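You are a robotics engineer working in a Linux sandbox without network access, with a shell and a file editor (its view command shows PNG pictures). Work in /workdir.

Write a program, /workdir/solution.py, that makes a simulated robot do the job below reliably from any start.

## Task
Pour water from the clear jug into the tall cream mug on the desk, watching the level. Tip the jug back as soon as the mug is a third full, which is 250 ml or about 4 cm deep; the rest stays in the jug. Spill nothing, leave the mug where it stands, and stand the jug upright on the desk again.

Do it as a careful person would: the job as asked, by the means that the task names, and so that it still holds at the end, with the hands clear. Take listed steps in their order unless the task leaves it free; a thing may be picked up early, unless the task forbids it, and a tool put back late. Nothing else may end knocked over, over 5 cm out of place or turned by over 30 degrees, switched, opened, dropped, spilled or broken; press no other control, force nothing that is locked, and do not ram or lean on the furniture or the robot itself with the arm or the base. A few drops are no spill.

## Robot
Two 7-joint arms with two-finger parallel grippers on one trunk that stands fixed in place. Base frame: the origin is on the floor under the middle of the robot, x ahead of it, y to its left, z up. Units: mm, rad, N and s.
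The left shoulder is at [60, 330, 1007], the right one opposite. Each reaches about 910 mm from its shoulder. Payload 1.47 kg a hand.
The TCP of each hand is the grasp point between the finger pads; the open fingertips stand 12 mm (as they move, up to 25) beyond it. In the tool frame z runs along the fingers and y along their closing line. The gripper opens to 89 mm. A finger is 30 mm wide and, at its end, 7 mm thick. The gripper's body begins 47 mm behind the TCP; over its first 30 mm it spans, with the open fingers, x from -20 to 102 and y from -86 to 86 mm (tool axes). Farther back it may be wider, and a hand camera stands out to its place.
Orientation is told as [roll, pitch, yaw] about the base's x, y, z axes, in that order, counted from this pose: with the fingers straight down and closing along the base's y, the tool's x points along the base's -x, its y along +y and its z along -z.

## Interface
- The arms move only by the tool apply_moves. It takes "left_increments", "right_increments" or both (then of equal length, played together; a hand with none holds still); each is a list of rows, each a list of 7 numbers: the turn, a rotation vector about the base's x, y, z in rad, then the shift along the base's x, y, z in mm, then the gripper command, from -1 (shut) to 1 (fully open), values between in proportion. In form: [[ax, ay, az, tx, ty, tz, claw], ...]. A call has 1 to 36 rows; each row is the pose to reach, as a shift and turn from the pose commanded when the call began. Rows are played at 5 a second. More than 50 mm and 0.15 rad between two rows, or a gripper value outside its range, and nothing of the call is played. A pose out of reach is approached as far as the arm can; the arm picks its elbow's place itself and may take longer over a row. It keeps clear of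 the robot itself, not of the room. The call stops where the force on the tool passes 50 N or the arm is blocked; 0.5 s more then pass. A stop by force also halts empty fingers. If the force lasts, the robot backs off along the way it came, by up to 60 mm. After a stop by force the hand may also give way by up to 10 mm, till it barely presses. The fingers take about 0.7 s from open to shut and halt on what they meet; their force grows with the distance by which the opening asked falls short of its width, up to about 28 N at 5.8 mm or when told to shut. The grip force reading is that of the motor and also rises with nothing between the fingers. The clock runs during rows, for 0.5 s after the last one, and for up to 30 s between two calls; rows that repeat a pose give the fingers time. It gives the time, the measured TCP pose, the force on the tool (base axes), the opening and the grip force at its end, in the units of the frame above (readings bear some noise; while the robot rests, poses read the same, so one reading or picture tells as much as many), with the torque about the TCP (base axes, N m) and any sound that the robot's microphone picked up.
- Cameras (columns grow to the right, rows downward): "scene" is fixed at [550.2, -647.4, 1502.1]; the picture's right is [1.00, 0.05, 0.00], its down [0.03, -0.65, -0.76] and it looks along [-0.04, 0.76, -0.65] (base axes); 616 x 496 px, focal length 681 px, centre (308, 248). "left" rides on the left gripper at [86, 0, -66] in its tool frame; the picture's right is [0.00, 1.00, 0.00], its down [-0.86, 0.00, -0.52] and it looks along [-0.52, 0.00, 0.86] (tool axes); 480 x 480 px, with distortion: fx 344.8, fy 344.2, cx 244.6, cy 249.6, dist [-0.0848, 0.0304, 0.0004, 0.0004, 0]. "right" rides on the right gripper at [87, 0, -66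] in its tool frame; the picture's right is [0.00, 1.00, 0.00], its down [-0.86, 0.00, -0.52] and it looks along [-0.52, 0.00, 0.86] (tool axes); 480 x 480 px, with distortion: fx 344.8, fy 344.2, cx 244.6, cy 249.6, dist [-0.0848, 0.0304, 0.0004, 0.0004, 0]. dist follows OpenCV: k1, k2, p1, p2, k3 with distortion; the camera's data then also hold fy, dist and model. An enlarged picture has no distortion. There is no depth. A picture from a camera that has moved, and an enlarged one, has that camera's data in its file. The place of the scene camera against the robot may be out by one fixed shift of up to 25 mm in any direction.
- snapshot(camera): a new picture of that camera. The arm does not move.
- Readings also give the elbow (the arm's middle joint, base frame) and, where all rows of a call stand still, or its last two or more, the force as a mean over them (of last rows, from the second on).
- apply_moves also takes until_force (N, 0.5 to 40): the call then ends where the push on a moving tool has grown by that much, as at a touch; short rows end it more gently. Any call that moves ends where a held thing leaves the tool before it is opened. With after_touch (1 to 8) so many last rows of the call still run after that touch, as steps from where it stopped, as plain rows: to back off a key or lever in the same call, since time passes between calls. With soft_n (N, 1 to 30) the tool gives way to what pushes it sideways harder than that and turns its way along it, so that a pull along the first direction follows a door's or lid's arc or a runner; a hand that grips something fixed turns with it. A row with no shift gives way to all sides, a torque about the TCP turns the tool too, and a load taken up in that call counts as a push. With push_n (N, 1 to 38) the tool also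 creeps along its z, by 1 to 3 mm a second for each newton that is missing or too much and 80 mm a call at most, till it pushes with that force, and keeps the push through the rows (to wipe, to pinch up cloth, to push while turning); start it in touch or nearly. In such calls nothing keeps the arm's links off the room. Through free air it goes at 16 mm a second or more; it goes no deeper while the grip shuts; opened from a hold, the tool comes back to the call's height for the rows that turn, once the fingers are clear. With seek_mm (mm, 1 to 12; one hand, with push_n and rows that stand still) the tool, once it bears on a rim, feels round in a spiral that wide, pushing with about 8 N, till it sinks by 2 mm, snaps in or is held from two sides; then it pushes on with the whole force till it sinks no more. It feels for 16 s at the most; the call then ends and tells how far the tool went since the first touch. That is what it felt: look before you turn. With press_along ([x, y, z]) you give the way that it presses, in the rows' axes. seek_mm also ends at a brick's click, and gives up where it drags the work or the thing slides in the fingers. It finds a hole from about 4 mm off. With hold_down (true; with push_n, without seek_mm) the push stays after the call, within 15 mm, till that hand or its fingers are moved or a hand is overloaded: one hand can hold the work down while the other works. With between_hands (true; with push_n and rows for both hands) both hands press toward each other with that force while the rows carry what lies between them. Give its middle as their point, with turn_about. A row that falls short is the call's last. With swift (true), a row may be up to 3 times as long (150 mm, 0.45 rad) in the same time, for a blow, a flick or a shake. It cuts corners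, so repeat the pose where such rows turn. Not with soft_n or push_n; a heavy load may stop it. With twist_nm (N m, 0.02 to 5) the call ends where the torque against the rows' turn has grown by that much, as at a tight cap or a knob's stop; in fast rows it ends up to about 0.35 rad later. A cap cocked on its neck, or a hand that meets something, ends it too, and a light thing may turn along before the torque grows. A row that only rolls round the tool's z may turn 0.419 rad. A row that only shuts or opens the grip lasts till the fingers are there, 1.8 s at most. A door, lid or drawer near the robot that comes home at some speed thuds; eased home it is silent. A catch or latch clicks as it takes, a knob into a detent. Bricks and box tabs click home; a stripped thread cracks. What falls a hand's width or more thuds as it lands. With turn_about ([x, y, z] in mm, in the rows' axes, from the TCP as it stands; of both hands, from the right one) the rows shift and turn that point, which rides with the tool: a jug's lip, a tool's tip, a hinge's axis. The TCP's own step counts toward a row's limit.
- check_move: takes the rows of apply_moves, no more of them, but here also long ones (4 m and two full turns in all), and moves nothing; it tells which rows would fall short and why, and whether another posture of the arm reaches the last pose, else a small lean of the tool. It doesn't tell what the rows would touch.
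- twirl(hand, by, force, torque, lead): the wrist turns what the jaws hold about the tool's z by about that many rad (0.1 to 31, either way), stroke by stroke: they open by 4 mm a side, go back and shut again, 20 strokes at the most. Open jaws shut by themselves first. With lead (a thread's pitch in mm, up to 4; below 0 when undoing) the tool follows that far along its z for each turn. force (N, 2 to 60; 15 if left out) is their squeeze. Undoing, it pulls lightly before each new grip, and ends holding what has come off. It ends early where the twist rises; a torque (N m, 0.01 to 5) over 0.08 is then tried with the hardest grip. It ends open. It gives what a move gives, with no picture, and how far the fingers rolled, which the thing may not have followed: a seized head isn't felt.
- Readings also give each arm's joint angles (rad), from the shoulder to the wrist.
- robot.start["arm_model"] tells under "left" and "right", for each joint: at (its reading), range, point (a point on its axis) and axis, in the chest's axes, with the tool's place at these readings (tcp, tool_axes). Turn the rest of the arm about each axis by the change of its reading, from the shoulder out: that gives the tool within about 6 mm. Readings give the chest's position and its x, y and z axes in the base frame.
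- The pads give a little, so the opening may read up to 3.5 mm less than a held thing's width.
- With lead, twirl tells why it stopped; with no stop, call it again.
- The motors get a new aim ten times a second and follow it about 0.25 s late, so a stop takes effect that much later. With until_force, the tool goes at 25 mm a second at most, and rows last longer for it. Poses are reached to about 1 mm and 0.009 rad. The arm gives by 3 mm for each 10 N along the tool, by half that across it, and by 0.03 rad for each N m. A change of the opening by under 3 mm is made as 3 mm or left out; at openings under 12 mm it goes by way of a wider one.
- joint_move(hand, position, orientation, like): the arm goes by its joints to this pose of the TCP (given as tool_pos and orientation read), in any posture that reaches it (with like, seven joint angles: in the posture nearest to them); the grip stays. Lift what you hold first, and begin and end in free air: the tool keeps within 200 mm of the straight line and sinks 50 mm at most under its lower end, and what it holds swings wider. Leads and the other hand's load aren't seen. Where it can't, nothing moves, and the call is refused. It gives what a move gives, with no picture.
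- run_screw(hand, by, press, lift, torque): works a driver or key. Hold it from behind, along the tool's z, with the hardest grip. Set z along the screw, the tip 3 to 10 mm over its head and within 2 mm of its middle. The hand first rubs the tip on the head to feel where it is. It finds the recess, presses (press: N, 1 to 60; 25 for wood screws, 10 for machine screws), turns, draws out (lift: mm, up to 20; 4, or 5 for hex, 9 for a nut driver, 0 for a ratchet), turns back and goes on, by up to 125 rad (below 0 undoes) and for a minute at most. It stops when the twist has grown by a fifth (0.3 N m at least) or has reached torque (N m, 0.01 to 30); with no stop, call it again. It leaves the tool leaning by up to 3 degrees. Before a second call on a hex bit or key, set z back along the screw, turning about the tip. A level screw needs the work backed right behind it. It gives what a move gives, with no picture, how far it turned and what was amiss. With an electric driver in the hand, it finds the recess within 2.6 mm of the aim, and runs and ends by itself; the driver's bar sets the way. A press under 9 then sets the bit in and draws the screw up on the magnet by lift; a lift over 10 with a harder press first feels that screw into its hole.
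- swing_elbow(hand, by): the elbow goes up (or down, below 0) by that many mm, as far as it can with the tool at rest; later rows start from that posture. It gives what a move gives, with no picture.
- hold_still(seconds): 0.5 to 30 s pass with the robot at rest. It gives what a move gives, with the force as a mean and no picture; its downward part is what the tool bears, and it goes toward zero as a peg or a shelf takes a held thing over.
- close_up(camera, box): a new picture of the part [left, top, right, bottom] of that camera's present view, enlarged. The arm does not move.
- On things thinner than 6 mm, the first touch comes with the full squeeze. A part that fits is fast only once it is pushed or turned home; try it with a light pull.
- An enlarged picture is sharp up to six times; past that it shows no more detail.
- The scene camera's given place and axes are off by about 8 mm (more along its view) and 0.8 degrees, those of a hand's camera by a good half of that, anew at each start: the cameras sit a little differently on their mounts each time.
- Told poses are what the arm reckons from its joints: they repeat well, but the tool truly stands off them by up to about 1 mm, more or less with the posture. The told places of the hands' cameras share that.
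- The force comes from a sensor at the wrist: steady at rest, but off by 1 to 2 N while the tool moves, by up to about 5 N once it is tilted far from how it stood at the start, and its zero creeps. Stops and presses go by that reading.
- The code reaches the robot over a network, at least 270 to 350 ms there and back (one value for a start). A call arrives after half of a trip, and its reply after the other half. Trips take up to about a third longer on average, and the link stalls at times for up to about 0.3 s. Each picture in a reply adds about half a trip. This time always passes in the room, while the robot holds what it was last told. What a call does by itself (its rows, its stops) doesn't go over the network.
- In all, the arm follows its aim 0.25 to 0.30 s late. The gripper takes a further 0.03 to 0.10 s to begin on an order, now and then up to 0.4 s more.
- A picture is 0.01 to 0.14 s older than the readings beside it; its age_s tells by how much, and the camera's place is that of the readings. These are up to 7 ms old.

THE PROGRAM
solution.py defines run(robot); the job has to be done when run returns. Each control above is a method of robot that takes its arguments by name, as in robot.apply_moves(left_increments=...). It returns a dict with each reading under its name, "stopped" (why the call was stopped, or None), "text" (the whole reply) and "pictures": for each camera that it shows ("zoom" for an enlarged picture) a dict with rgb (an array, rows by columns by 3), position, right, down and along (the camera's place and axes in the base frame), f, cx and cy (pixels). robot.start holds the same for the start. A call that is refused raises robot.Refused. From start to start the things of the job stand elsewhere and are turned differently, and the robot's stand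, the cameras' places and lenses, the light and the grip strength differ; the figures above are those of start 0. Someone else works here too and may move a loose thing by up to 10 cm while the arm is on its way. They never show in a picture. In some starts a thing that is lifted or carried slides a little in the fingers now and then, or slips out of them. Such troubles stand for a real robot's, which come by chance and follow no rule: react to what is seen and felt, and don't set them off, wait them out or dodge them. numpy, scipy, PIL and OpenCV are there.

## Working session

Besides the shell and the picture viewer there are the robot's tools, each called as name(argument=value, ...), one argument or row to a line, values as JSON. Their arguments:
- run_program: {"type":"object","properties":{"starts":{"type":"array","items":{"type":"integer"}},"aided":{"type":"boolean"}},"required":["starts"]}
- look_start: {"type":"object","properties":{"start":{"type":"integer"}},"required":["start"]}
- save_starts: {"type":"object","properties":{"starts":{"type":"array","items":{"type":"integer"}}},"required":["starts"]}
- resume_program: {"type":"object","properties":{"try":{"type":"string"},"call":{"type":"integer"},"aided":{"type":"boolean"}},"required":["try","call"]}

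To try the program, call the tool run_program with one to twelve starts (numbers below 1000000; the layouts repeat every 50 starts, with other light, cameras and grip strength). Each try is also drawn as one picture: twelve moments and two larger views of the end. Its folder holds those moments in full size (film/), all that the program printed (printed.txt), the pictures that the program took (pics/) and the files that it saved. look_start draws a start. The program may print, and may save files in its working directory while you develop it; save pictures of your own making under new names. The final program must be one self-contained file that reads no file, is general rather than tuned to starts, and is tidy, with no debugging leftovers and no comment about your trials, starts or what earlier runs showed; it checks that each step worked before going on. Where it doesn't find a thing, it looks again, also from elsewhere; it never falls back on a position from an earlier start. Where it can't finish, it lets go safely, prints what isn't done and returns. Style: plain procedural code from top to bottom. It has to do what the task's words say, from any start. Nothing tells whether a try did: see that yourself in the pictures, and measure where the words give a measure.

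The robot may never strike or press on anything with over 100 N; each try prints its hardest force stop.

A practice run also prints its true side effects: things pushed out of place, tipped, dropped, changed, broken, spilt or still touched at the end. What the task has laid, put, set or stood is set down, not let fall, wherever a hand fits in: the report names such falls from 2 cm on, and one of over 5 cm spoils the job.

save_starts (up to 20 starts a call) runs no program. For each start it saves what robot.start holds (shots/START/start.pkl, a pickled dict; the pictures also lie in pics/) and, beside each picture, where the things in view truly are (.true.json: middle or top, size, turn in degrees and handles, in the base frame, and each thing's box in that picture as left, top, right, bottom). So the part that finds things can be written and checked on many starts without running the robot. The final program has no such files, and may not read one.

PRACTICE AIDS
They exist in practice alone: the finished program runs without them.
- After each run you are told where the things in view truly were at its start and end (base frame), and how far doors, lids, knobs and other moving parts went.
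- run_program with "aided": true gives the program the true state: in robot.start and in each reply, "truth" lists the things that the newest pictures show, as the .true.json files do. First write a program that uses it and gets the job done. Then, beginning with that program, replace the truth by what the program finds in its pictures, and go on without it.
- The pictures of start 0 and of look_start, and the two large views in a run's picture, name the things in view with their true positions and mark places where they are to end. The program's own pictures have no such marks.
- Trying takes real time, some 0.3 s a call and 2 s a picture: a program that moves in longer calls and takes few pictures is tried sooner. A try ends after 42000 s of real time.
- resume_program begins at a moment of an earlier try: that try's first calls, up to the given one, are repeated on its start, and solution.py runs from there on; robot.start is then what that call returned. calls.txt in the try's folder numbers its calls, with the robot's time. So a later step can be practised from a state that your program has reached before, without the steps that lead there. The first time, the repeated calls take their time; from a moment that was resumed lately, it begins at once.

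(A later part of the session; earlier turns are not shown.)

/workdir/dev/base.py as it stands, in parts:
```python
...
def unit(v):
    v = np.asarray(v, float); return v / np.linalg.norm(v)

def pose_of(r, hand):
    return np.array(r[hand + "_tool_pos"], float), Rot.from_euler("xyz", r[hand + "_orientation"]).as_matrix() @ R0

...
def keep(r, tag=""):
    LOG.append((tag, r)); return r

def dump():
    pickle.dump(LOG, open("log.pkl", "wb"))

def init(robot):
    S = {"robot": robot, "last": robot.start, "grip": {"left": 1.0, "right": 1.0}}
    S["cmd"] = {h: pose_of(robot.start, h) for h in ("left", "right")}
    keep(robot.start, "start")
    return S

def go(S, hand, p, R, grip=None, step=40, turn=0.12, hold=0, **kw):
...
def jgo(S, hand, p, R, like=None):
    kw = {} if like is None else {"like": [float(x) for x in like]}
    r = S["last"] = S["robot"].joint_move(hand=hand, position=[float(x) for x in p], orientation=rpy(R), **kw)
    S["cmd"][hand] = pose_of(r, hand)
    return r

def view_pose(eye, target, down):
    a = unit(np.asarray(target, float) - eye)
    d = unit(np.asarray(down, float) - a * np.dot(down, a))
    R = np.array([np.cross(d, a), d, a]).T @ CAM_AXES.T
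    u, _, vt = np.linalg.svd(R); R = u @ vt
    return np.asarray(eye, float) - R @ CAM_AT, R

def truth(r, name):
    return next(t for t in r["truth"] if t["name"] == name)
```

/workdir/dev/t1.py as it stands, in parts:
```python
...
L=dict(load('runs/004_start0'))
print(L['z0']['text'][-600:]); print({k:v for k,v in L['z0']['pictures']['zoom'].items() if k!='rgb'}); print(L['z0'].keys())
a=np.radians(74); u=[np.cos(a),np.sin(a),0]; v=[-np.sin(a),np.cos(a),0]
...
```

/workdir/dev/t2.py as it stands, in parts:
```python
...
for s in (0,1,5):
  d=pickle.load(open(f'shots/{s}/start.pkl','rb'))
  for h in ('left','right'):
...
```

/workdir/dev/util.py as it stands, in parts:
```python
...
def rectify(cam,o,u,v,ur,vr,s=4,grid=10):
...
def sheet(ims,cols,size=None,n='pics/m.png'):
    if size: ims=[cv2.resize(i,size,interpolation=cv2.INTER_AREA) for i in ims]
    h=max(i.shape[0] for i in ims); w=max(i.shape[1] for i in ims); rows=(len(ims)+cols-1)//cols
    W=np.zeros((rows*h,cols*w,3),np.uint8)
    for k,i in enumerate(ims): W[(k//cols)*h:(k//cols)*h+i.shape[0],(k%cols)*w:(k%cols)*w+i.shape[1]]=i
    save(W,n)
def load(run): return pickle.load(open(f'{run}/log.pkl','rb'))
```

View /workdir/runs/005_start4/film.png

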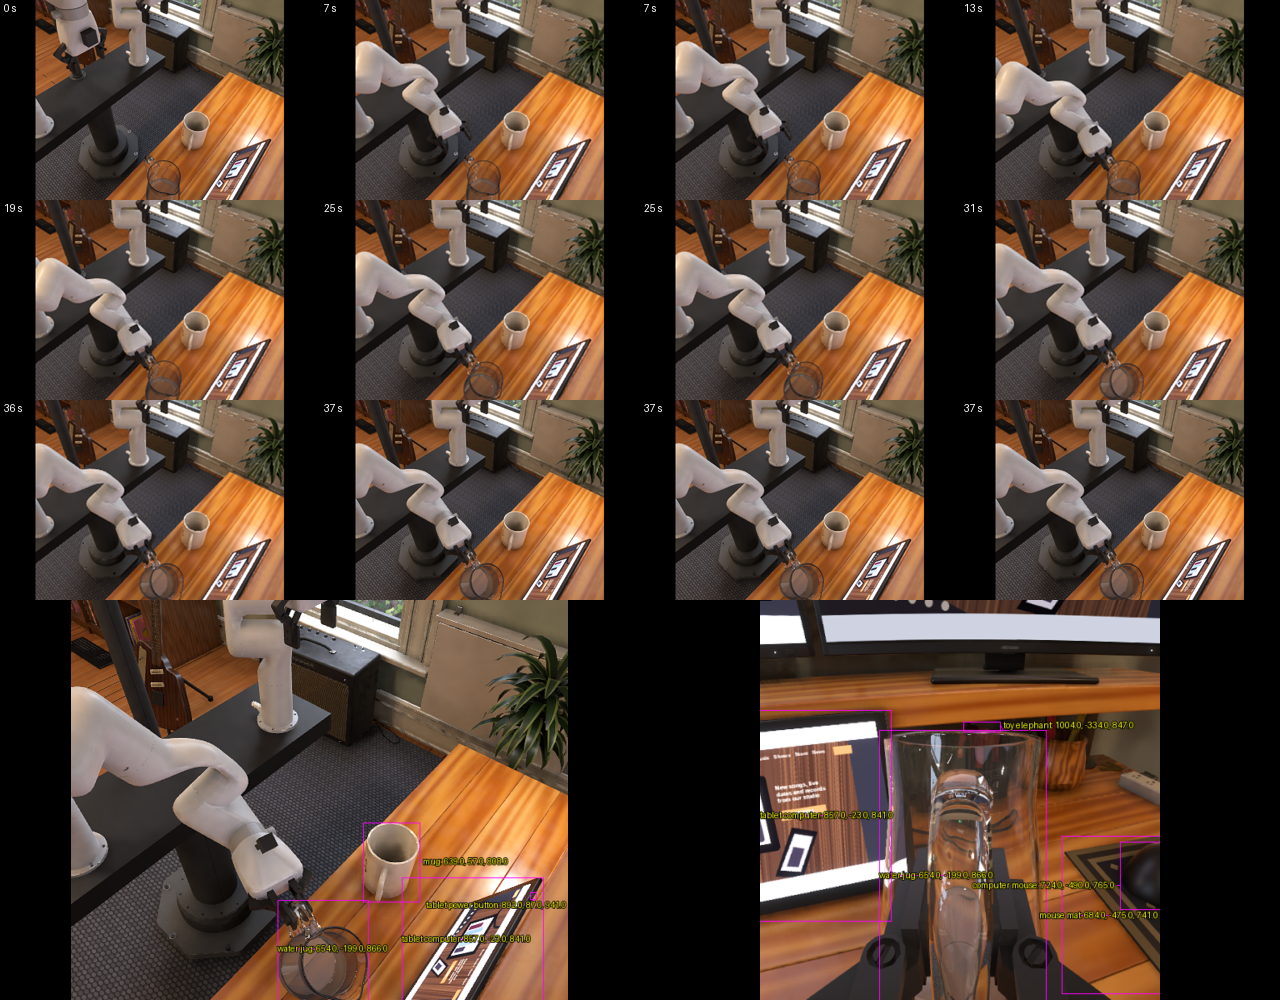

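```bash
cd /workdir; cat > dev/e3.py <<'E'
def show(r, h, tag=""):
    t = [(x["centre"], x["yaw"], x["tilt"]) for x in r.get("truth", []) if "jug" in x["name"]]
    print(tag, r["time"], r[h + "_tool_pos"], "F", r[h + "_ft_force"], "M", r[h + "_moment"], "w", r[h + "_grip_width"], r[h + "_finger_force"], t)

def run(robot):
    S = init(robot); h = "right"
    jug = truth(robot.start, "water jug"); a = np.radians(jug["yaw"]); u = np.array([np.cos(a), np.sin(a), 0]); Z = np.array([0, 0, 1.0])
    o = np.array(jug["centre"]) - 26 * u; o[2] = 740
    d = np.cross(Z, u)
    R = np.array([Z, np.cross(d, Z), d]).T
    g = o + 105 * u + 128 * Z
    r = jgo(S, h, g - 110 * d + 30 * Z, R); show(r, h); print(r[h + "_joint angles"])
    r = go(S, h, g - 70 * d, R, grip=0.0); show(r, h)
    keep(robot.snapshot(camera="right"), "pre")
    r = go(S, h, g, R, step=15, hold=5); show(r, h)
    r = go(S, h, g, R, grip=-1, hold=5); show(r, h, "shut")
    keep(robot.snapshot(camera="right"), "shut")
    for z in (3, 6, 10, 15, 20, 30, 40):
        r = go(S, h, g + z * Z, R, step=4, hold=3); show(r, h, "lift%d" % z)
    keep(robot.snapshot(camera="right"), "lift")
    for k in range(3):
        r = robot.hold_still(seconds=2); show(r, h, "still")
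    r = keep(robot.snapshot(camera="scene"), "lift2")
    dump()
E
cat dev/base.py dev/e3.py > solution.py
```

```text
(no output)
```

run_program(
  starts=[16],
  aided=true,
)

```text
start 16: the program ran to its end; ended at 37 s after 18 calls; force stops 0; side effects: none; picture: runs/006_start16/film.png
truly, at the start (base frame, mm): water jug middle [643.0, -228.0, 845.0], turned -78.0 degrees; mug middle [627.0, 12.0, 808.0], turned 171.0 degrees
truly, at the end (base frame, mm): water jug middle [646.0, -240.0, 862.0], turned -78.0 degrees; mug middle [627.0, 12.0, 808.0], turned 171.0 degrees; mouse mat middle [684.0, -475.0, 741.0], turned -4.0 degrees; computer mouse middle [724.0, -490.0, 765.0], turned -150.0 degrees; interface lead middle [908.0, -253.0, 745.0]; audio interface phantom switch middle [956.0, -285.0, 780.0], turned to -0.0 degrees (shut 0.0, open 50.0); audio interface monitor knob middle [961.0, -360.0, 782.0], turned to 135.0 degrees (shut 0.0, open 270.0); audio interface gain knob middle [961.0, -240.0, 782.0], turned to 0.0 degrees (shut 0.0, open 270.0); toy elephant middle [1004.0, -334.0, 847.0], turned -70.0 degrees; tablet computer middle [857.0, -23.0, 841.0], turned -89.0 degrees; marker cap middle [1009.0, -481.0, 871.0], turned 0.0 degrees; audio interface middle [1035.0, -300.0, 775.0], turned -90.0 degrees; marker pen middle [1015.0, -492.0, 813.0], turned 0.0 degrees; near screen middle [1017.0, -385.0, 1136.0], turned -103.0 degrees; burl pen pot middle [1028.0, -517.0, 791.0], turned 0.0 degrees; marker pen middle [1028.0, -544.0, 813.0], turned 0.0 degrees
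truly, parts that move: audio interface phantom switch turns from 0 (shut) to 50 (open) degrees: -0 at the start, -0 to -0 on the way, -0 at the end; audio interface monitor knob turns from 0 (shut) to 270 (open) degrees: 135 at the start, 135 to 135 on the way, 135 at the end; audio interface gain knob turns from 0 (shut) to 270 (open) degrees: 0 at the start, 0 to 0 on the way, 0 at the end
solution.py:73: UserWarning: Gimbal lock detected. Setting third angle to zero since it is not possible to uniquely determine all angles.
  r = jgo(S, h, g - 110 * d + 30 * Z, R); show(r, h); print(r[h + "_joint angles"])
 6.2 [551.7, -327.9, 897.4] F [-1.4, 5.6, 0.4] M [-0.02, 0.03, -0.89] w 88.8 0.1 [([643.0, -228.0, 845.0], -78.0, 0)]
[1.414, -1.117, -1.845, 2.639, 2.546, 0.799, 2.344]
 7.5 [591.9, -319.7, 868.3] F [-1.4, 5.3, 0.3] M [-0.01, 0.02, -0.86] w 43.9 0.1 [([643.0, -228.0, 845.0], -78.0, 0)]
 10.9 [659.7, -305.3, 869.0] F [-1.5, 5.6, 0.3] M [-0.01, 0.02, -0.89] w 43.9 0.1 [([643.0, -228.0, 845.0], -78.0, 0)]
shut 13.4 [659.0, -303.2, 869.5] F [-1.9, 8.2, 1.4] M [0.55, 0.25, -0.83] w 18.9 28.2 [([643.0, -228.0, 845.0], -78.0, 0)]
lift3 15.5 [659.2, -304.8, 870.0] F [-1.9, 8.5, -2.6] M [0.68, 0.14, -0.93] w 18.5 28.0 [([643.0, -230.0, 845.0], -78.0, 0)]
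lift6 17.2 [658.8, -303.4, 871.9] F [-2.2, 9.5, -4.1] M [0.62, 0.08, -0.95] w 18.5 27.9 [([643.0, -228.0, 846.0], -78.0, 1)]
lift10 18.8 [658.6, -304.5, 876.7] F [-1.8, 8.6, -3.5] M [0.56, 0.1, -0.94] w 17.2 27.5 [([643.0, -230.0, 848.0], -78.0, 3)]
lift15 20.7 [658.8, -304.4, 881.5] F [-2.2, 8.5, -3.8] M [0.52, 0.14, -0.88] w 16.4 27.9 [([644.0, -231.0, 850.0], -78.0, 4)]
lift20 22.6 [658.4, -303.9, 886.4] F [-2.3, 8.4, -4.3] M [0.41, 0.14, -0.88] w 16.0 27.9 [([644.0, -231.0, 853.0], -78.0, 6)]
lift30 24.6 [659.5, -306.1, 895.7] F [-1.8, 6.1, -10.2] M [-0.66, -0.12, -0.88] w 16.0 28.0 [([645.0, -236.0, 857.0], -78.0, 10)]
lift40 27.5 [659.6, -305.6, 908.1] F [-1.6, 5.5, -12.5] M [-0.97, -0.16, -0.89] w 18.5 27.7 [([646.0, -240.0, 862.0], -78.0, 16)]
still 30.8 [659.6, -305.7, 908.3] F [-1.5, 5.6, -12.8] M [-0.94, -0.19, -0.88] w 18.5 28.1 [([646.0, -240.0, 862.0], -78.0, 16)]
still 33.7 [659.6, -305.7, 908.3] F [-1.5, 5.7, -12.8] M [-0.93, -0.19, -0.89] w 18.5 28.0 [([646.0, -240.0, 862.0], -78.0, 16)]
still 36.5 [659.6, -305.7, 908.4] F [-1.6, 5.7, -12.7] M [-0.93, -0.19, -0.89] w 18.9 28.1 [([646.0, -240.0, 862.0], -78.0, 16)]
```

```bash
cd /workdir; cat > dev/v.py <<'E'
import sys; sys.path.insert(0,'dev')
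from util import *
run=sys.argv[1]; cols=int(sys.argv[2]); tags=sys.argv[3:]
L=load(run)
ims=[]
for t,r in L:
    if (not tags and t!='start') or t in tags or any(x.endswith('*') and t.startswith(x[:-1]) for x in tags):
        for c,p in r.get('pictures',{}).items():
            im=p['rgb'].copy(); cv2.putText(im,t,(5,15),0,0.5,(255,255,0),1); ims.append(im)
sheet(ims,cols)
E
python3 dev/v.py runs/006_start16 4
```

```text
(no output)
```

View /workdir/pics/m.png

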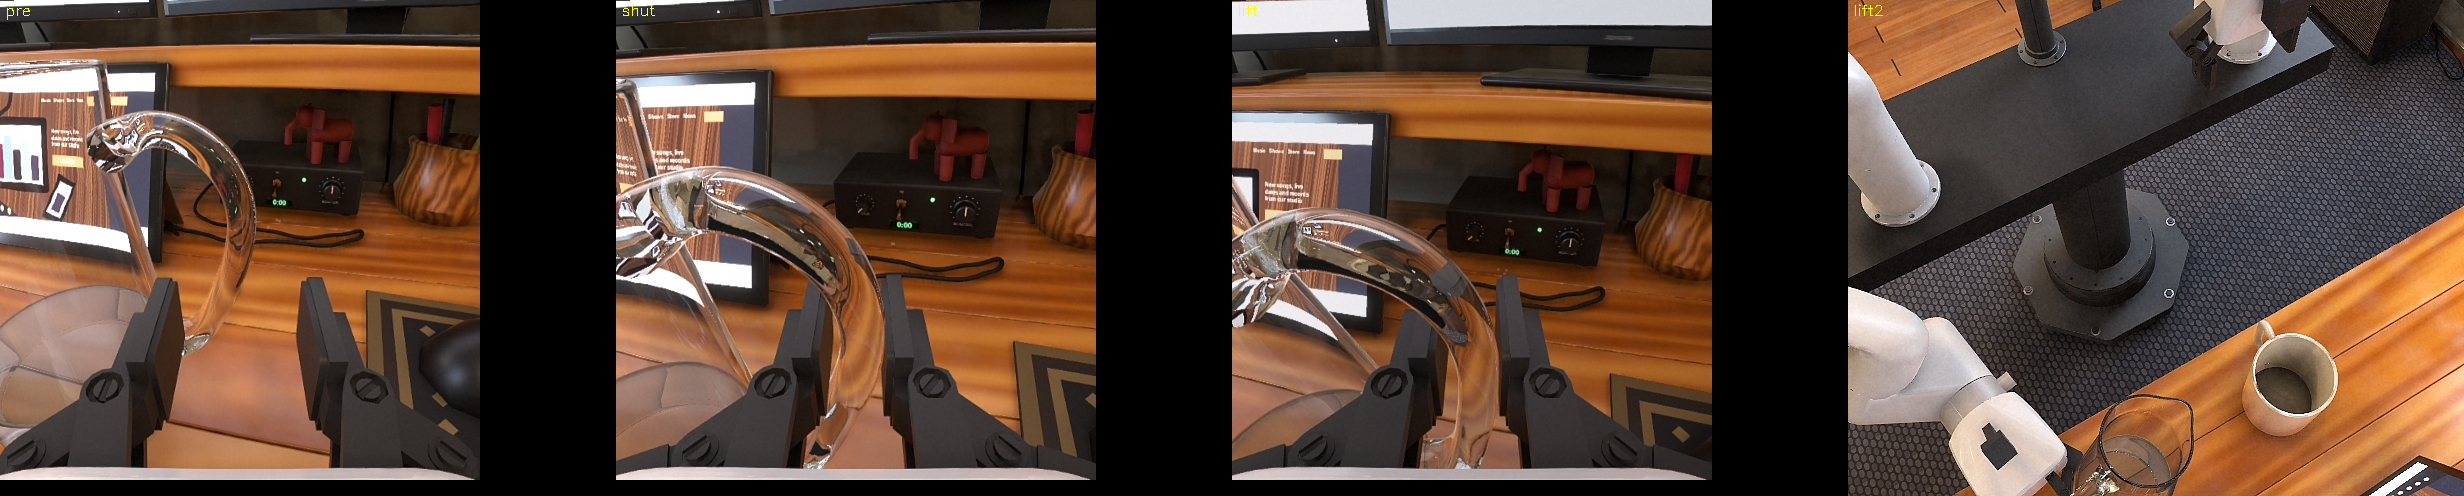

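```bash
cd /workdir; cat > dev/t3.py <<'E'
import sys; sys.path.insert(0,'dev')
from util import *
ims=[]
for s in range(30):
    d=pickle.load(open(f'shots/{s}/start.pkl','rb'))
    im=rectify(d['pictures']['scene'],[0,0,740],[0,-1,0],[1,0,0],(-650,650),(400,1100),s=0.3,grid=0)
    for x in (500,800): cv2.line(im,(0,int((1100-x)*.3)),(400,int((1100-x)*.3)),(0,255,0),1)
    for y in (500,0,-400): cv2.line(im,(int((650-y)*.3),0),(int((650-y)*.3),300),(0,255,0),1)
    cv2.putText(im,str(s),(5,15),0,0.5,(255,255,0),1)
    ims.append(im)
sheet(ims,5)
E
python3 dev/t3.py
```

```text
(no output)
```

View /workdir/pics/m.png

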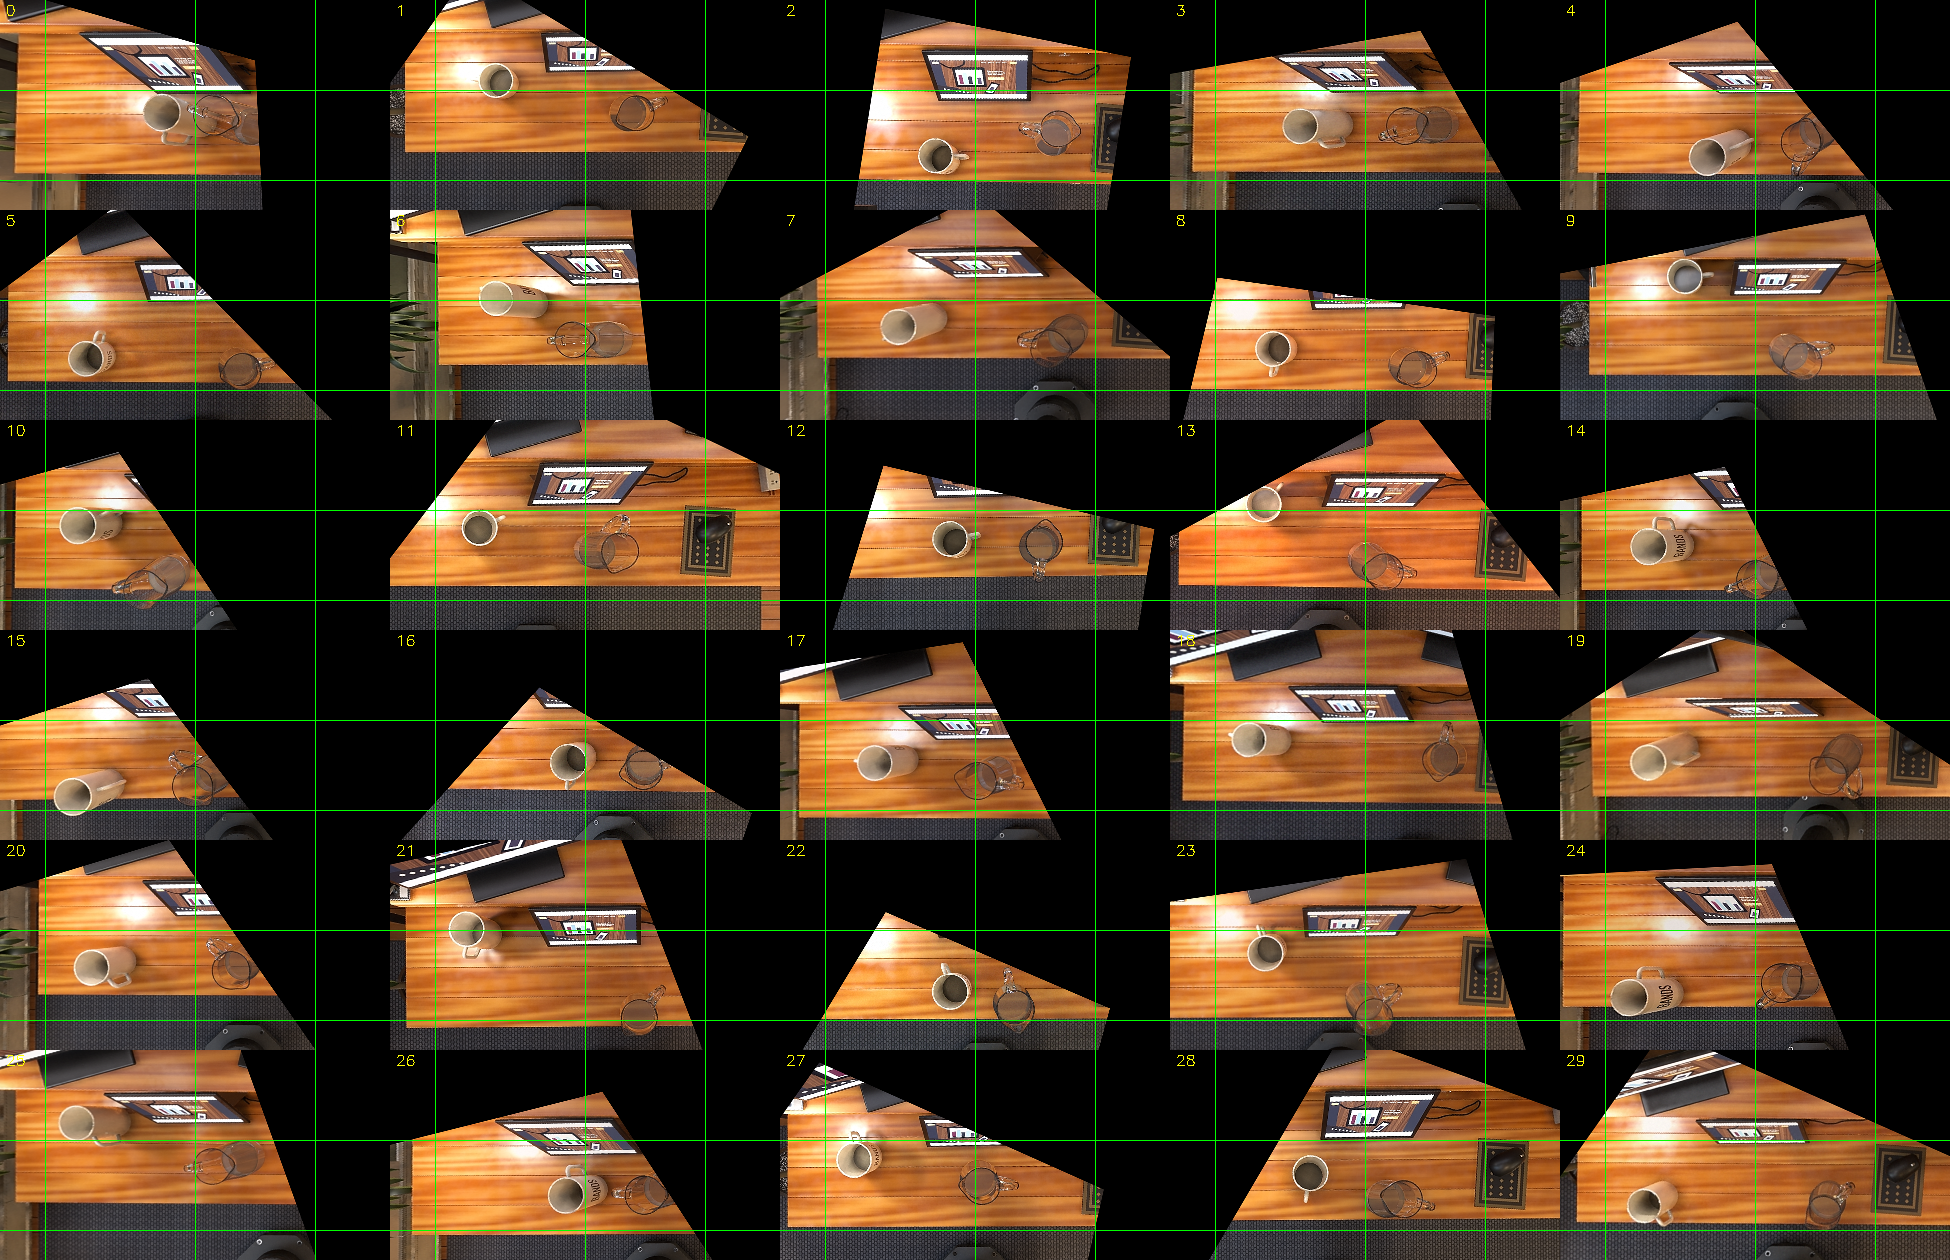

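```bash
cd /workdir; cat > dev/kin.py <<'E'

def rot(axis, angle):
    x, y, z = axis
    K = np.array([[0, -z, y], [z, 0, -x], [-y, x, 0]])
    return np.eye(3) + np.sin(angle) * K + (1 - np.cos(angle)) * K @ K

def arm_of(start, hand):
    m = start["arm_model"][hand]
    C, c = np.array(start["chest axes"], float).T, np.array(start["chest position"], float)
    return {"at": np.array(m["at"]), "range": np.array(m["range"]), "point": np.array(m["point"]) @ C.T + c,
            "axis": np.array([unit(C @ a) for a in m["axis"]]), "tcp": C @ m["tcp"] + c,
            "axes": Rot.from_matrix(C @ np.array(m["tool_axes"]).T).as_matrix()}

def forward(arm, q):
    R, t = np.eye(3), np.zeros(3)
    points, axes = np.zeros((7, 3)), np.zeros((7, 3))
    for i in range(7):
        p = arm["point"][i]
        points[i], axes[i] = R @ p + t, R @ arm["axis"][i]
        Q = rot(arm["axis"][i], q[i] - arm["at"][i])
        t, R = R @ (p - Q @ p) + t, R @ Q
    return R @ arm["tcp"] + t, R @ arm["axes"], points, axes

def solve(arm, p, R, q, steps=40, pull=0.0, margin=0.1):
    q = np.array(q, float); lo, hi = arm["range"][:, 0] + margin, arm["range"][:, 1] - margin
    for k in range(steps):
        tp, tR, points, axes = forward(arm, q)
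        e = np.concatenate([(p - tp) / 300, Rot.from_matrix(R @ tR.T).as_rotvec()])
        if np.abs(e).max() < 2e-3: return q
        J = np.vstack([np.cross(axes, tp - points).T / 300, axes.T])
        Ji = J.T @ np.linalg.inv(J @ J.T + 1e-3 * np.eye(6))
        dq = Ji @ e
        q = np.clip(q + dq * min(1, 0.4 / np.abs(dq).max()), lo, hi)
    return None
E
cat > dev/t4.py <<'E'
exec(open('dev/base.py').read()); exec(open('dev/kin.py').read())
np.set_printoptions(precision=2,suppress=True,linewidth=200)
d=pickle.load(open('shots/6/start.pkl','rb'))
arm=arm_of(d,'left'); Z=np.array([0,0,1.])
print(d['left_joint angles'])
rng=np.random.default_rng(0)
for tcp,yaw,pitch in [((660,30,875),0,0),((660,30,875),-20,15),((680,-120,875),-25,10),((590,180,875),0,10)]:
    a=np.radians(yaw); b=np.radians(pitch); dd=np.array([np.cos(a)*np.cos(b),np.sin(a)*np.cos(b),-np.sin(b)]); x=unit(Z-dd*dd[2])
    R=np.array([x,np.cross(dd,x),dd]).T
    print(tcp,yaw,pitch)
    sols=[]
    for k in range(60):
        q=solve(arm,np.array(tcp,float),R,np.array([0.6,0.3,0,1.8,0,0,0])+rng.normal(0,1,7)*[.5,.3,.5,.5,2,1,2])
        if q is not None: sols.append(q)
    sols.sort(key=lambda q:q[4])
    for q in sols[::5]: print('   ',q,forward(arm,q)[2][3].round(0),forward(arm,q)[2][4].round(0))
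E
python3 dev/t4.py
cat > dev/t5.py <<'E'
import sys; sys.path.insert(0,'dev')
from util import *
from scipy.spatial.transform import Rotation as Rot
ims=[]
for s in range(12):
    d=pickle.load(open(f'shots/{s}/start.pkl','rb'))
    for h in ('left','right'):
        c=d['pictures'][h]; R=Rot.from_euler('xyz',d[h+'_orientation']).as_matrix()@np.diag([-1,1,-1])
        if s<5: print(s,h,(R.T@(c['position']-d[h+'_tool_pos'])).round(1),(R.T@c['along']).round(3),c['f'],c['cx'],c['cy'],c['dist'])
    im=d['pictures']['left']['rgb'].copy()[280:]
    im=(255*(im/255)**0.6).astype(np.uint8)
    for x in (100,400): cv2.line(im,(x,0),(x,200),(0,255,0),1)
    cv2.line(im,(0,45),(480,45),(0,255,0),1)
    ims.append(im)
sheet(ims,3)
E
python3 dev/t5.py
```

```text
[1.042, -0.672, -0.384, 2.03, -0.234, 1.742, -2.445]
(660, 30, 875) 0 0
    [-0.34  1.14  1.08  2.08 -2.95  1.57  2.19] [ 337.  380. 1105.] [413.  92. 919.]
    [ 1.71  1.89 -1.56  1.66 -2.56 -0.05 -1.84] [ 75.  47. 915.] [413. -43. 895.]
    [ 0.44  0.65  0.24  2.02 -2.48  1.27  2.73] [ 252.  226. 1209.] [413.  60. 945.]
    [ 1.74  1.94 -1.45  2.08  0.18 -0.36  1.79] [ 66.  54. 895.] [413. 104. 891.]
    [ 0.45  1.15  0.38  1.65  0.58 -1.46 -0.49] [ 310.  187. 1083.] [413.  -5. 808.]
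    [ 0.86  1.1  -0.16  1.72  0.83 -1.24 -0.14] [ 252.  120. 1095.] [413.  19. 800.]
    [ 1.62  1.66 -1.15  1.93  0.98 -0.51  0.77] [ 93.  38. 959.] [413.  83. 821.]
    [ 1.39  1.35 -0.83  1.82  1.06 -0.82  0.31] [ 152.   49. 1037.] [413.  53. 803.]
(660, 30, 875) -20 15
    [ 0.41  0.5   0.09  2.01 -2.91  0.69  2.95] [ 228.  252. 1240.] [ 459.  118. 1011.]
    [ 2.75 -0.77 -2.2   2.04 -2.9   0.81  2.4 ] [ 286.  377. 1195.] [467. 155. 993.]
    [ 1.19  1.03 -0.84  2.09  0.08 -0.96  0.7 ] [ 197.   95. 1128.] [438. 163. 883.]
    [ 0.97  0.88 -0.53  2.08  0.15 -0.98  0.37] [ 227.  135. 1158.] [428. 144. 871.]
    [-0.26  1.28  1.13  1.99  0.2  -1.21 -1.11] [ 350.  358. 1068.] [405.  51. 906.]
    [ 0.56  0.8  -0.02  2.06  0.22 -1.03 -0.05] [ 269.  199. 1173.] [416. 115. 866.]
    [ 0.49  0.8   0.07  2.06  0.23 -1.04 -0.11] [ 276.  210. 1173.] [415. 110. 866.]
    [-0.06  1.02  0.79  2.02  0.24 -1.14 -0.73] [ 331.  309. 1129.] [405.  69. 884.]
    [ 1.78  1.88 -1.48  1.99  2.94  0.64 -1.12] [ 53.  47. 915.] [405.  50. 907.]
(680, -120, 875) -25 10
    [-0.15  1.19  1.07  1.67 -2.95  0.88  2.08] [ 345.  327. 1093.] [494.  40. 954.]
    [ 0.65  0.77  0.03  1.6  -2.76  0.66  2.85] [ 252.  183. 1181.] [480.  -3. 990.]
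    [ 1.17  0.91 -0.63  1.54 -2.74  0.5  -2.95] [ 188.  106. 1154.] [466. -35. 991.]
    [ 0.17  1.43  1.09  1.46  0.17 -1.08 -1.14] [ 342.  235. 1024.] [426. -78. 887.]
    [ 1.23  1.23 -0.78  1.63  0.33 -0.74  0.57] [ 192.   71. 1069.] [467.  25. 855.]
    [ 1.18  1.2  -0.69  1.62  0.36 -0.76  0.46] [ 201.   77. 1077.] [463.  18. 851.]
    [ 1.06  1.13 -0.49  1.59  0.39 -0.8   0.25] [ 221.   94. 1090.] [456.   5. 845.]
    [ 0.74  1.07  0.02  1.54  0.4  -0.9  -0.22] [ 268.  140. 1101.] [441. -27. 845.]
    [ 0.82  1.07 -0.1   1.56  0.4  -0.88 -0.11] [ 257.  128. 1102.] [444. -19. 844.]
(590, 180, 875) 0 10
    [-0.19  0.31  0.6   2.5  -2.68  1.11  2.81] [ 193.  326. 1273.] [359. 204. 989.]
    [ 1.66  0.75 -1.19  2.41 -2.63  0.71 -2.71] [  88.  112. 1208.] [359. 148. 986.]
    [-1.52 -1.49  1.93  2.55  0.24 -0.93  1.36] [  94.   34. 1014.] [344. 254. 902.]
    [ 0.17  0.79  0.35  2.38  0.45 -1.5  -0.22] [ 297.  271. 1177.] [334. 163. 845.]
    [-1.81 -1.05  2.27  2.49  0.48 -1.09  0.72] [ 162.   76. 1125.] [337. 230. 862.]
    [ 0.76  0.77 -0.27  2.43  0.52 -1.33  0.18] [ 243.  175. 1183.] [334. 194. 844.]
0 left [ 86.   -0.4 -66.6] [-0.517  0.     0.856] 344.8 244.6 249.6 [-0.0848  0.0304  0.0004  0.0004  0.    ]
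0 right [ 87.2  -0.2 -65.4] [-0.517 -0.002  0.856] 344.8 244.6 249.6 [-0.0848  0.0304  0.0004  0.0004  0.    ]
1 left [ 86.5  -0.1 -66.2] [-0.518 -0.     0.855] 344.8 244.6 249.6 [-0.0848  0.0304  0.0004  0.0004  0.    ]
1 right [ 86.1  -0.4 -66.1] [-0.517 -0.001  0.856] 344.8 244.6 249.6 [-0.0848  0.0304  0.0004  0.0004  0.    ]
2 left [ 86.6   0.  -66.4] [-0.517 -0.002  0.856] 344.8 244.6 249.6 [-0.0848  0.0304  0.0004  0.0004  0.    ]
2 right [ 86.6   0.6 -65.7] [-0.517 -0.002  0.856] 344.8 244.6 249.6 [-0.0848  0.0304  0.0004  0.0004  0.    ]
3 left [ 86.1   0.3 -66.5] [-0.516 -0.     0.856] 344.8 244.6 249.6 [-0.0848  0.0304  0.0004  0.0004  0.    ]
3 right [ 85.9  -0.3 -65.4] [-0.516 -0.     0.856] 344.8 244.6 249.6 [-0.0848  0.0304  0.0004  0.0004  0.    ]
4 left [ 86.1   0.  -66.2] [-0.518 -0.     0.855] 344.8 244.6 249.6 [-0.0848  0.0304  0.0004  0.0004  0.    ]
4 right [ 86.8  -0.5 -65.3] [-0.518 -0.     0.855] 344.8 244.6 249.6 [-0.0848  0.0304  0.0004  0.0004  0.    ]
```

View /workdir/pics/m.png

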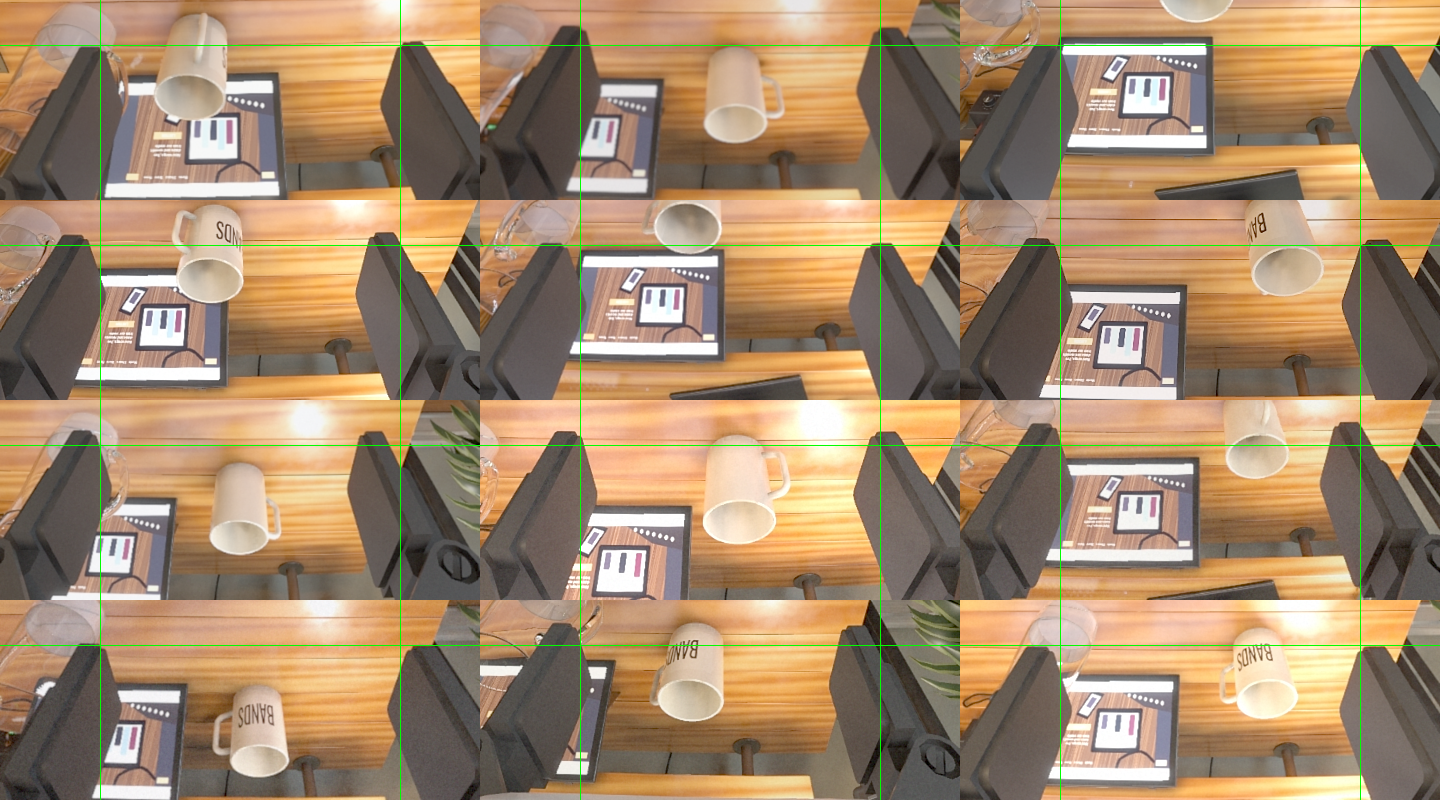

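```bash
cd /workdir; cat > dev/e4.py <<'E'
import warnings; warnings.simplefilter("ignore")
X, Y, Z = np.eye(3)
def show(r, h, tag=""):
    t = [x for x in r.get("truth", []) if "jug" in x["name"]]
    p, R = pose_of(r, h)
    s = ""
    if t:
        t = t[0]; s = "tilt %d tool %.1f handle_in_tool %s centre %s" % (t["tilt"], np.degrees(np.arctan2(-R[2,1], R[2,0])), (R.T @ (np.array(t["handles"][0]) - p)).round(0), (R.T @ (np.array(t["centre"]) - p)).round(0))
    print(tag, r["time"], "F", r[h + "_ft_force"], "M", r[h + "_moment"], "w", r[h + "_grip_width"], r[h + "_finger_force"], s)

def path(S, hand, poses, **kw):
    p0, Ra = S["cmd"][hand]
    rows = [[float(x) for x in list(Rot.from_matrix(R @ Ra.T).as_rotvec()) + list(p - p0) + [S["grip"][hand]]] for p, R in poses]
    r = S["last"] = S["robot"].apply_moves(**{hand + "_increments": rows}, **kw)
    S["cmd"][hand] = poses[-1]
    if r["stopped"]: print("STOPPED", r["stopped"]); S["cmd"][hand] = pose_of(r, hand)
    if "reach" in r["text"]: print([l for l in r["text"].split("\n") if "reach" in l])
    return r

def run(robot):
    S = init(robot); h = "left"
    arm = arm_of(robot.start, h)
    jug = truth(robot.start, "water jug"); a = np.radians(jug["yaw"]); Rj = rot(Z, a)
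    o = np.array(jug["centre"]) - 26.5 * Rj[:, 0]; o[2] = 740
    mug = truth(robot.start, "mug"); m = np.array(mug["centre"]) - 20 * rot(Z, np.radians(mug["yaw"]))[:, 0]; m[2] = 875
    G = rot(Y, np.radians(8)) @ rot(X, np.radians(10)) @ np.array([Z, np.cross(-Y, Z), -Y]).T
    g = np.array([105.5, 0, 128])
    def tool(o, Rj): return o + Rj @ g, Rj @ G
    p, R = tool(o, Rj); print(R.round(2))
    q = solve(arm, p - 110 * R[:, 2] + 30 * Z, R, [0.6, 0.8, 0, 2.0, 0.2, -1.0, 0])
    r = jgo(S, h, p - 110 * R[:, 2] + 30 * Z, R, q); show(r, h); print(q, r[h + "_joint angles"])
    r = go(S, h, p - 70 * R[:, 2], R, grip=0.0); show(r, h)
    keep(robot.snapshot(camera=h), "pre")
    r = go(S, h, p, R, step=15, hold=3); show(r, h)
    r = go(S, h, p, R, grip=-1, hold=3); show(r, h, "shut")
    foot = np.array([-54, 0, 4.0])
    def tipped(t):
        Q = Rj @ rot(Y, -t); return o + Rj @ (foot - 4 * t * X) - Q @ foot, Q
    for t0 in range(0, 48, 8):
        r = path(S, h, [tool(*tipped(np.radians(t0 + k))) for k in (2, 4, 6, 8, 8, 8)]); show(r, h, "tip%d" % (t0 + 8))
    p, R = S["cmd"][h]
    for z in (5, 10, 30):
        r = go(S, h, p + z * Z, R, step=4, hold=3); show(r, h, "lift%d" % z)
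    keep(robot.snapshot(camera="scene"), "lift")
    r = go(S, h, p + 170 * Z, R, step=20, hold=3); show(r, h, "up")
    lip = np.array([-61, 0, 210.0]); Rp = rot(Z, np.radians(95))
    def pouring(t, up=0):
        Q = Rp @ rot(Y, -t); return tool(m + Rp[:, 0] * 15 + (25 + up) * Z - Q @ lip, Q)
    r = go(S, h, *pouring(np.radians(48), 140), step=20); show(r, h, "over")
    r = go(S, h, *pouring(np.radians(55), 20), step=20); show(r, h, "low"); print(r[h + "_joint angles"])
    eye = m + 260 * np.array([-0.3, -0.42, 0.85])
    pv, Rv = view_pose(eye, m - 30 * Z, [-0.3, -0.42, -1])
    q = solve(arm_of(robot.start, "right"), pv, Rv, [0.6, 0.3, 0, 1.4, 0, 0, 0])
    print("watch", pv, q)
    r = jgo(S, "right", pv, Rv, q)
    keep(robot.snapshot(camera="right"), "w")
    for t in np.arange(58, 84.1, 1.0):
        r = path(S, h, [pouring(np.radians(t))] * 5); show(r, h, "pour%d" % t); keep(r, "r%d" % t)
        z = keep(robot.close_up(camera="right", box=[140, 150, 340, 350]), "p%d" % t)
        if t == 58: print(z["truth"])
        s = [l for l in r["text"].split("\n") if "sound" in l or "hear" in l]
        if s: print(s)
    print(z["truth"])
    for t in (78, 72, 66, 60, 55):
        r = path(S, h, [pouring(np.radians(t))] * 3); show(r, h, "back%d" % t)
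    r = robot.hold_still(seconds=2); show(r, h)
    keep(robot.snapshot(camera="right"), "w2")
    dump()
E
cat dev/base.py dev/kin.py dev/e4.py > solution.py
```

```text
(no output)
```

run_program(
  starts=[6],
  aided=true,
)

```text
start 6: the program ran to its end; ended at 123 s after 81 calls; force stops 0; side effects: desk mug tipped; water jug tipped; spilled 134 ml or g; desk mug was pushed out of place; something was spilt; picture: runs/007_start6/film.png
truly, at the start (base frame, mm): water jug middle [670.0, -43.0, 845.0], turned 92.0 degrees; mug middle [802.0, 234.0, 808.0], turned 64.0 degrees
truly, at the end (base frame, mm): water jug middle [781.0, 380.0, 859.0], turned 95.0 degrees; mug middle [900.0, 274.0, 781.0], turned 116.0 degrees; little desk lamp middle [948.0, 410.0, 1017.0], turned 0.0 degrees; tablet power button middle [942.0, 37.0, 941.0], slid to -0.0 (shut 0.0, open 1.0); tablet computer middle [907.0, -73.0, 841.0], turned -89.0 degrees; little desk lamp power cord middle [1115.0, 440.0, 908.0]; far screen middle [1062.0, 117.0, 1136.0], turned -74.0 degrees; corner speaker middle [1021.0, 706.0, 1110.0], turned -50.0 degrees; little desk lamp power plug middle [1221.0, 400.0, 870.0], turned -90.0 degrees
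truly, parts that move: tablet power button slides from 0 (shut) to 1 (open) mm: -0 at the start, -0 to -0 on the way, -0 at the end; audio interface gain knob turns from 0 (shut) to 270 (open) degrees: 0 at the start, 0 to 0 on the way, 0 at the end; audio interface phantom switch turns from 0 (shut) to 50 (open) degrees: -0 at the start, -0 to -0 on the way, -0 at the end
2.2] M [-0.24, 0.01, 0.01] w 15.7 27.9 tilt 75 tool 68.3 handle_in_tool [ 3. -0. -3.] centre [-34.  77.   4.]
pour83 108.0 F [-0.4, 0.1, -12.4] M [-0.24, -0.06, 0.01] w 15.7 28.1 tilt 76 tool 69.3 handle_in_tool [ 3.  1. -4.] centre [-34.  77.   4.]
pour84 111.2 F [-0.6, -0.2, -11.7] M [-0.28, -0.01, 0.04] w 15.7 28.0 tilt 77 tool 70.2 handle_in_tool [ 4.  1. -3.] centre [-34.  77.   4.]
[{'name': 'water jug', 'centre': [779.0, 358.0, 880.0], 'size': [175.0, 119.0, 210.0], 'yaw': 102.0, 'tilt': 77, 'foot_top_z': [770.0, 991.0], 'handles': [[779.0, 348.0, 965.0]]}, {'name': 'mug', 'centre': [900.0, 274.0, 781.0], 'size': [141.0, 101.0, 135.0], 'yaw': 116.0, 'tilt': 89, 'foot_top_z': [698.0, 863.0], 'handles': [[885.0, 325.0, 745.0]]}, {'name': 'little desk lamp', 'centre': [948.0, 410.0, 1017.0], 'size': [168.0, 55.0, 125.0], 'yaw': 0.0, 'tilt': 0, 'foot_top_z': [955.0, 1080.0]}, {'name': 'tablet power button', 'centre': [942.0, 37.0, 941.0], 'handles': [[943.0, 37.0, 942.0]], 'moves': 'slides', 'axis': [-0.41, -0.01, -0.91], 'now': -0.0, 'shut_open': [0.0, 1.0]}, {'name': 'tablet computer', 'centre': [907.0, -73.0, 841.0], 'size': [310.0, 111.0, 201.0], 'yaw': -89.0, 'tilt': 0, 'foot_top_z': [740.0, 941.0]}, {'name': 'little desk lamp power cord', 'centre': [1115.0, 440.0, 908.0], 'corners': [[1033.0, 422.0, 962.0], [1033.0, 422.0, 962.0], [1203.0, 400.0, 870.0], [1203.0, 400.0, 870.0]], 'top_z': 962.0},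 {'name': 'far screen', 'centre': [1062.0, 117.0, 1136.0], 'size': [522.0, 160.0, 363.0], 'yaw': -74.0, 'tilt': 0, 'foot_top_z': [955.0, 1318.0]}]
back78 113.2 F [-0.5, -0.1, -11.6] M [-0.16, -0.02, 0.03] w 15.7 27.8 tilt 71 tool 64.4 handle_in_tool [ 4.  0. -4.] centre [-34.  77.   4.]
back72 114.7 F [-0.4, 0.2, -11.8] M [-0.03, -0.02, 0.02] w 15.7 28.0 tilt 65 tool 58.6 handle_in_tool [ 3.  1. -3.] centre [-35.  78.   5.]
back66 116.2 F [-0.4, -1.6, 4.4] M [0.36, 0.14, 0.05] w 15.7 29.0 tilt 60 tool 53.2 handle_in_tool [ 3.  0. -3.] centre [-35.  76.   3.]
back60 117.7 F [0.6, -2.0, 21.9] M [0.6, 0.18, 0.04] w 16.4 28.1 tilt 57 tool 47.2 handle_in_tool [ 4.  0. -3.] centre [-39.  75.  -0.]
STOPPED stopped in row 3 (left hand): the arm was blocked; the commanded pose is now the measured one
back55 119.7 F [-0.8, -1.5, -6.8] M [0.03, 0.18, 0.08] w 14.7 27.8 tilt 59 tool 41.4 handle_in_tool [18.  3. -5.] centre [-33.  71.  -1.]
 122.5 F [-0.4, -1.6, -4.5] M [0.07, 0.08, 0.05] w 14.7 28.3 tilt 59 tool 41.4 handle_in_tool [19.  3. -5.] centre [-33.  71.  -1.]
```

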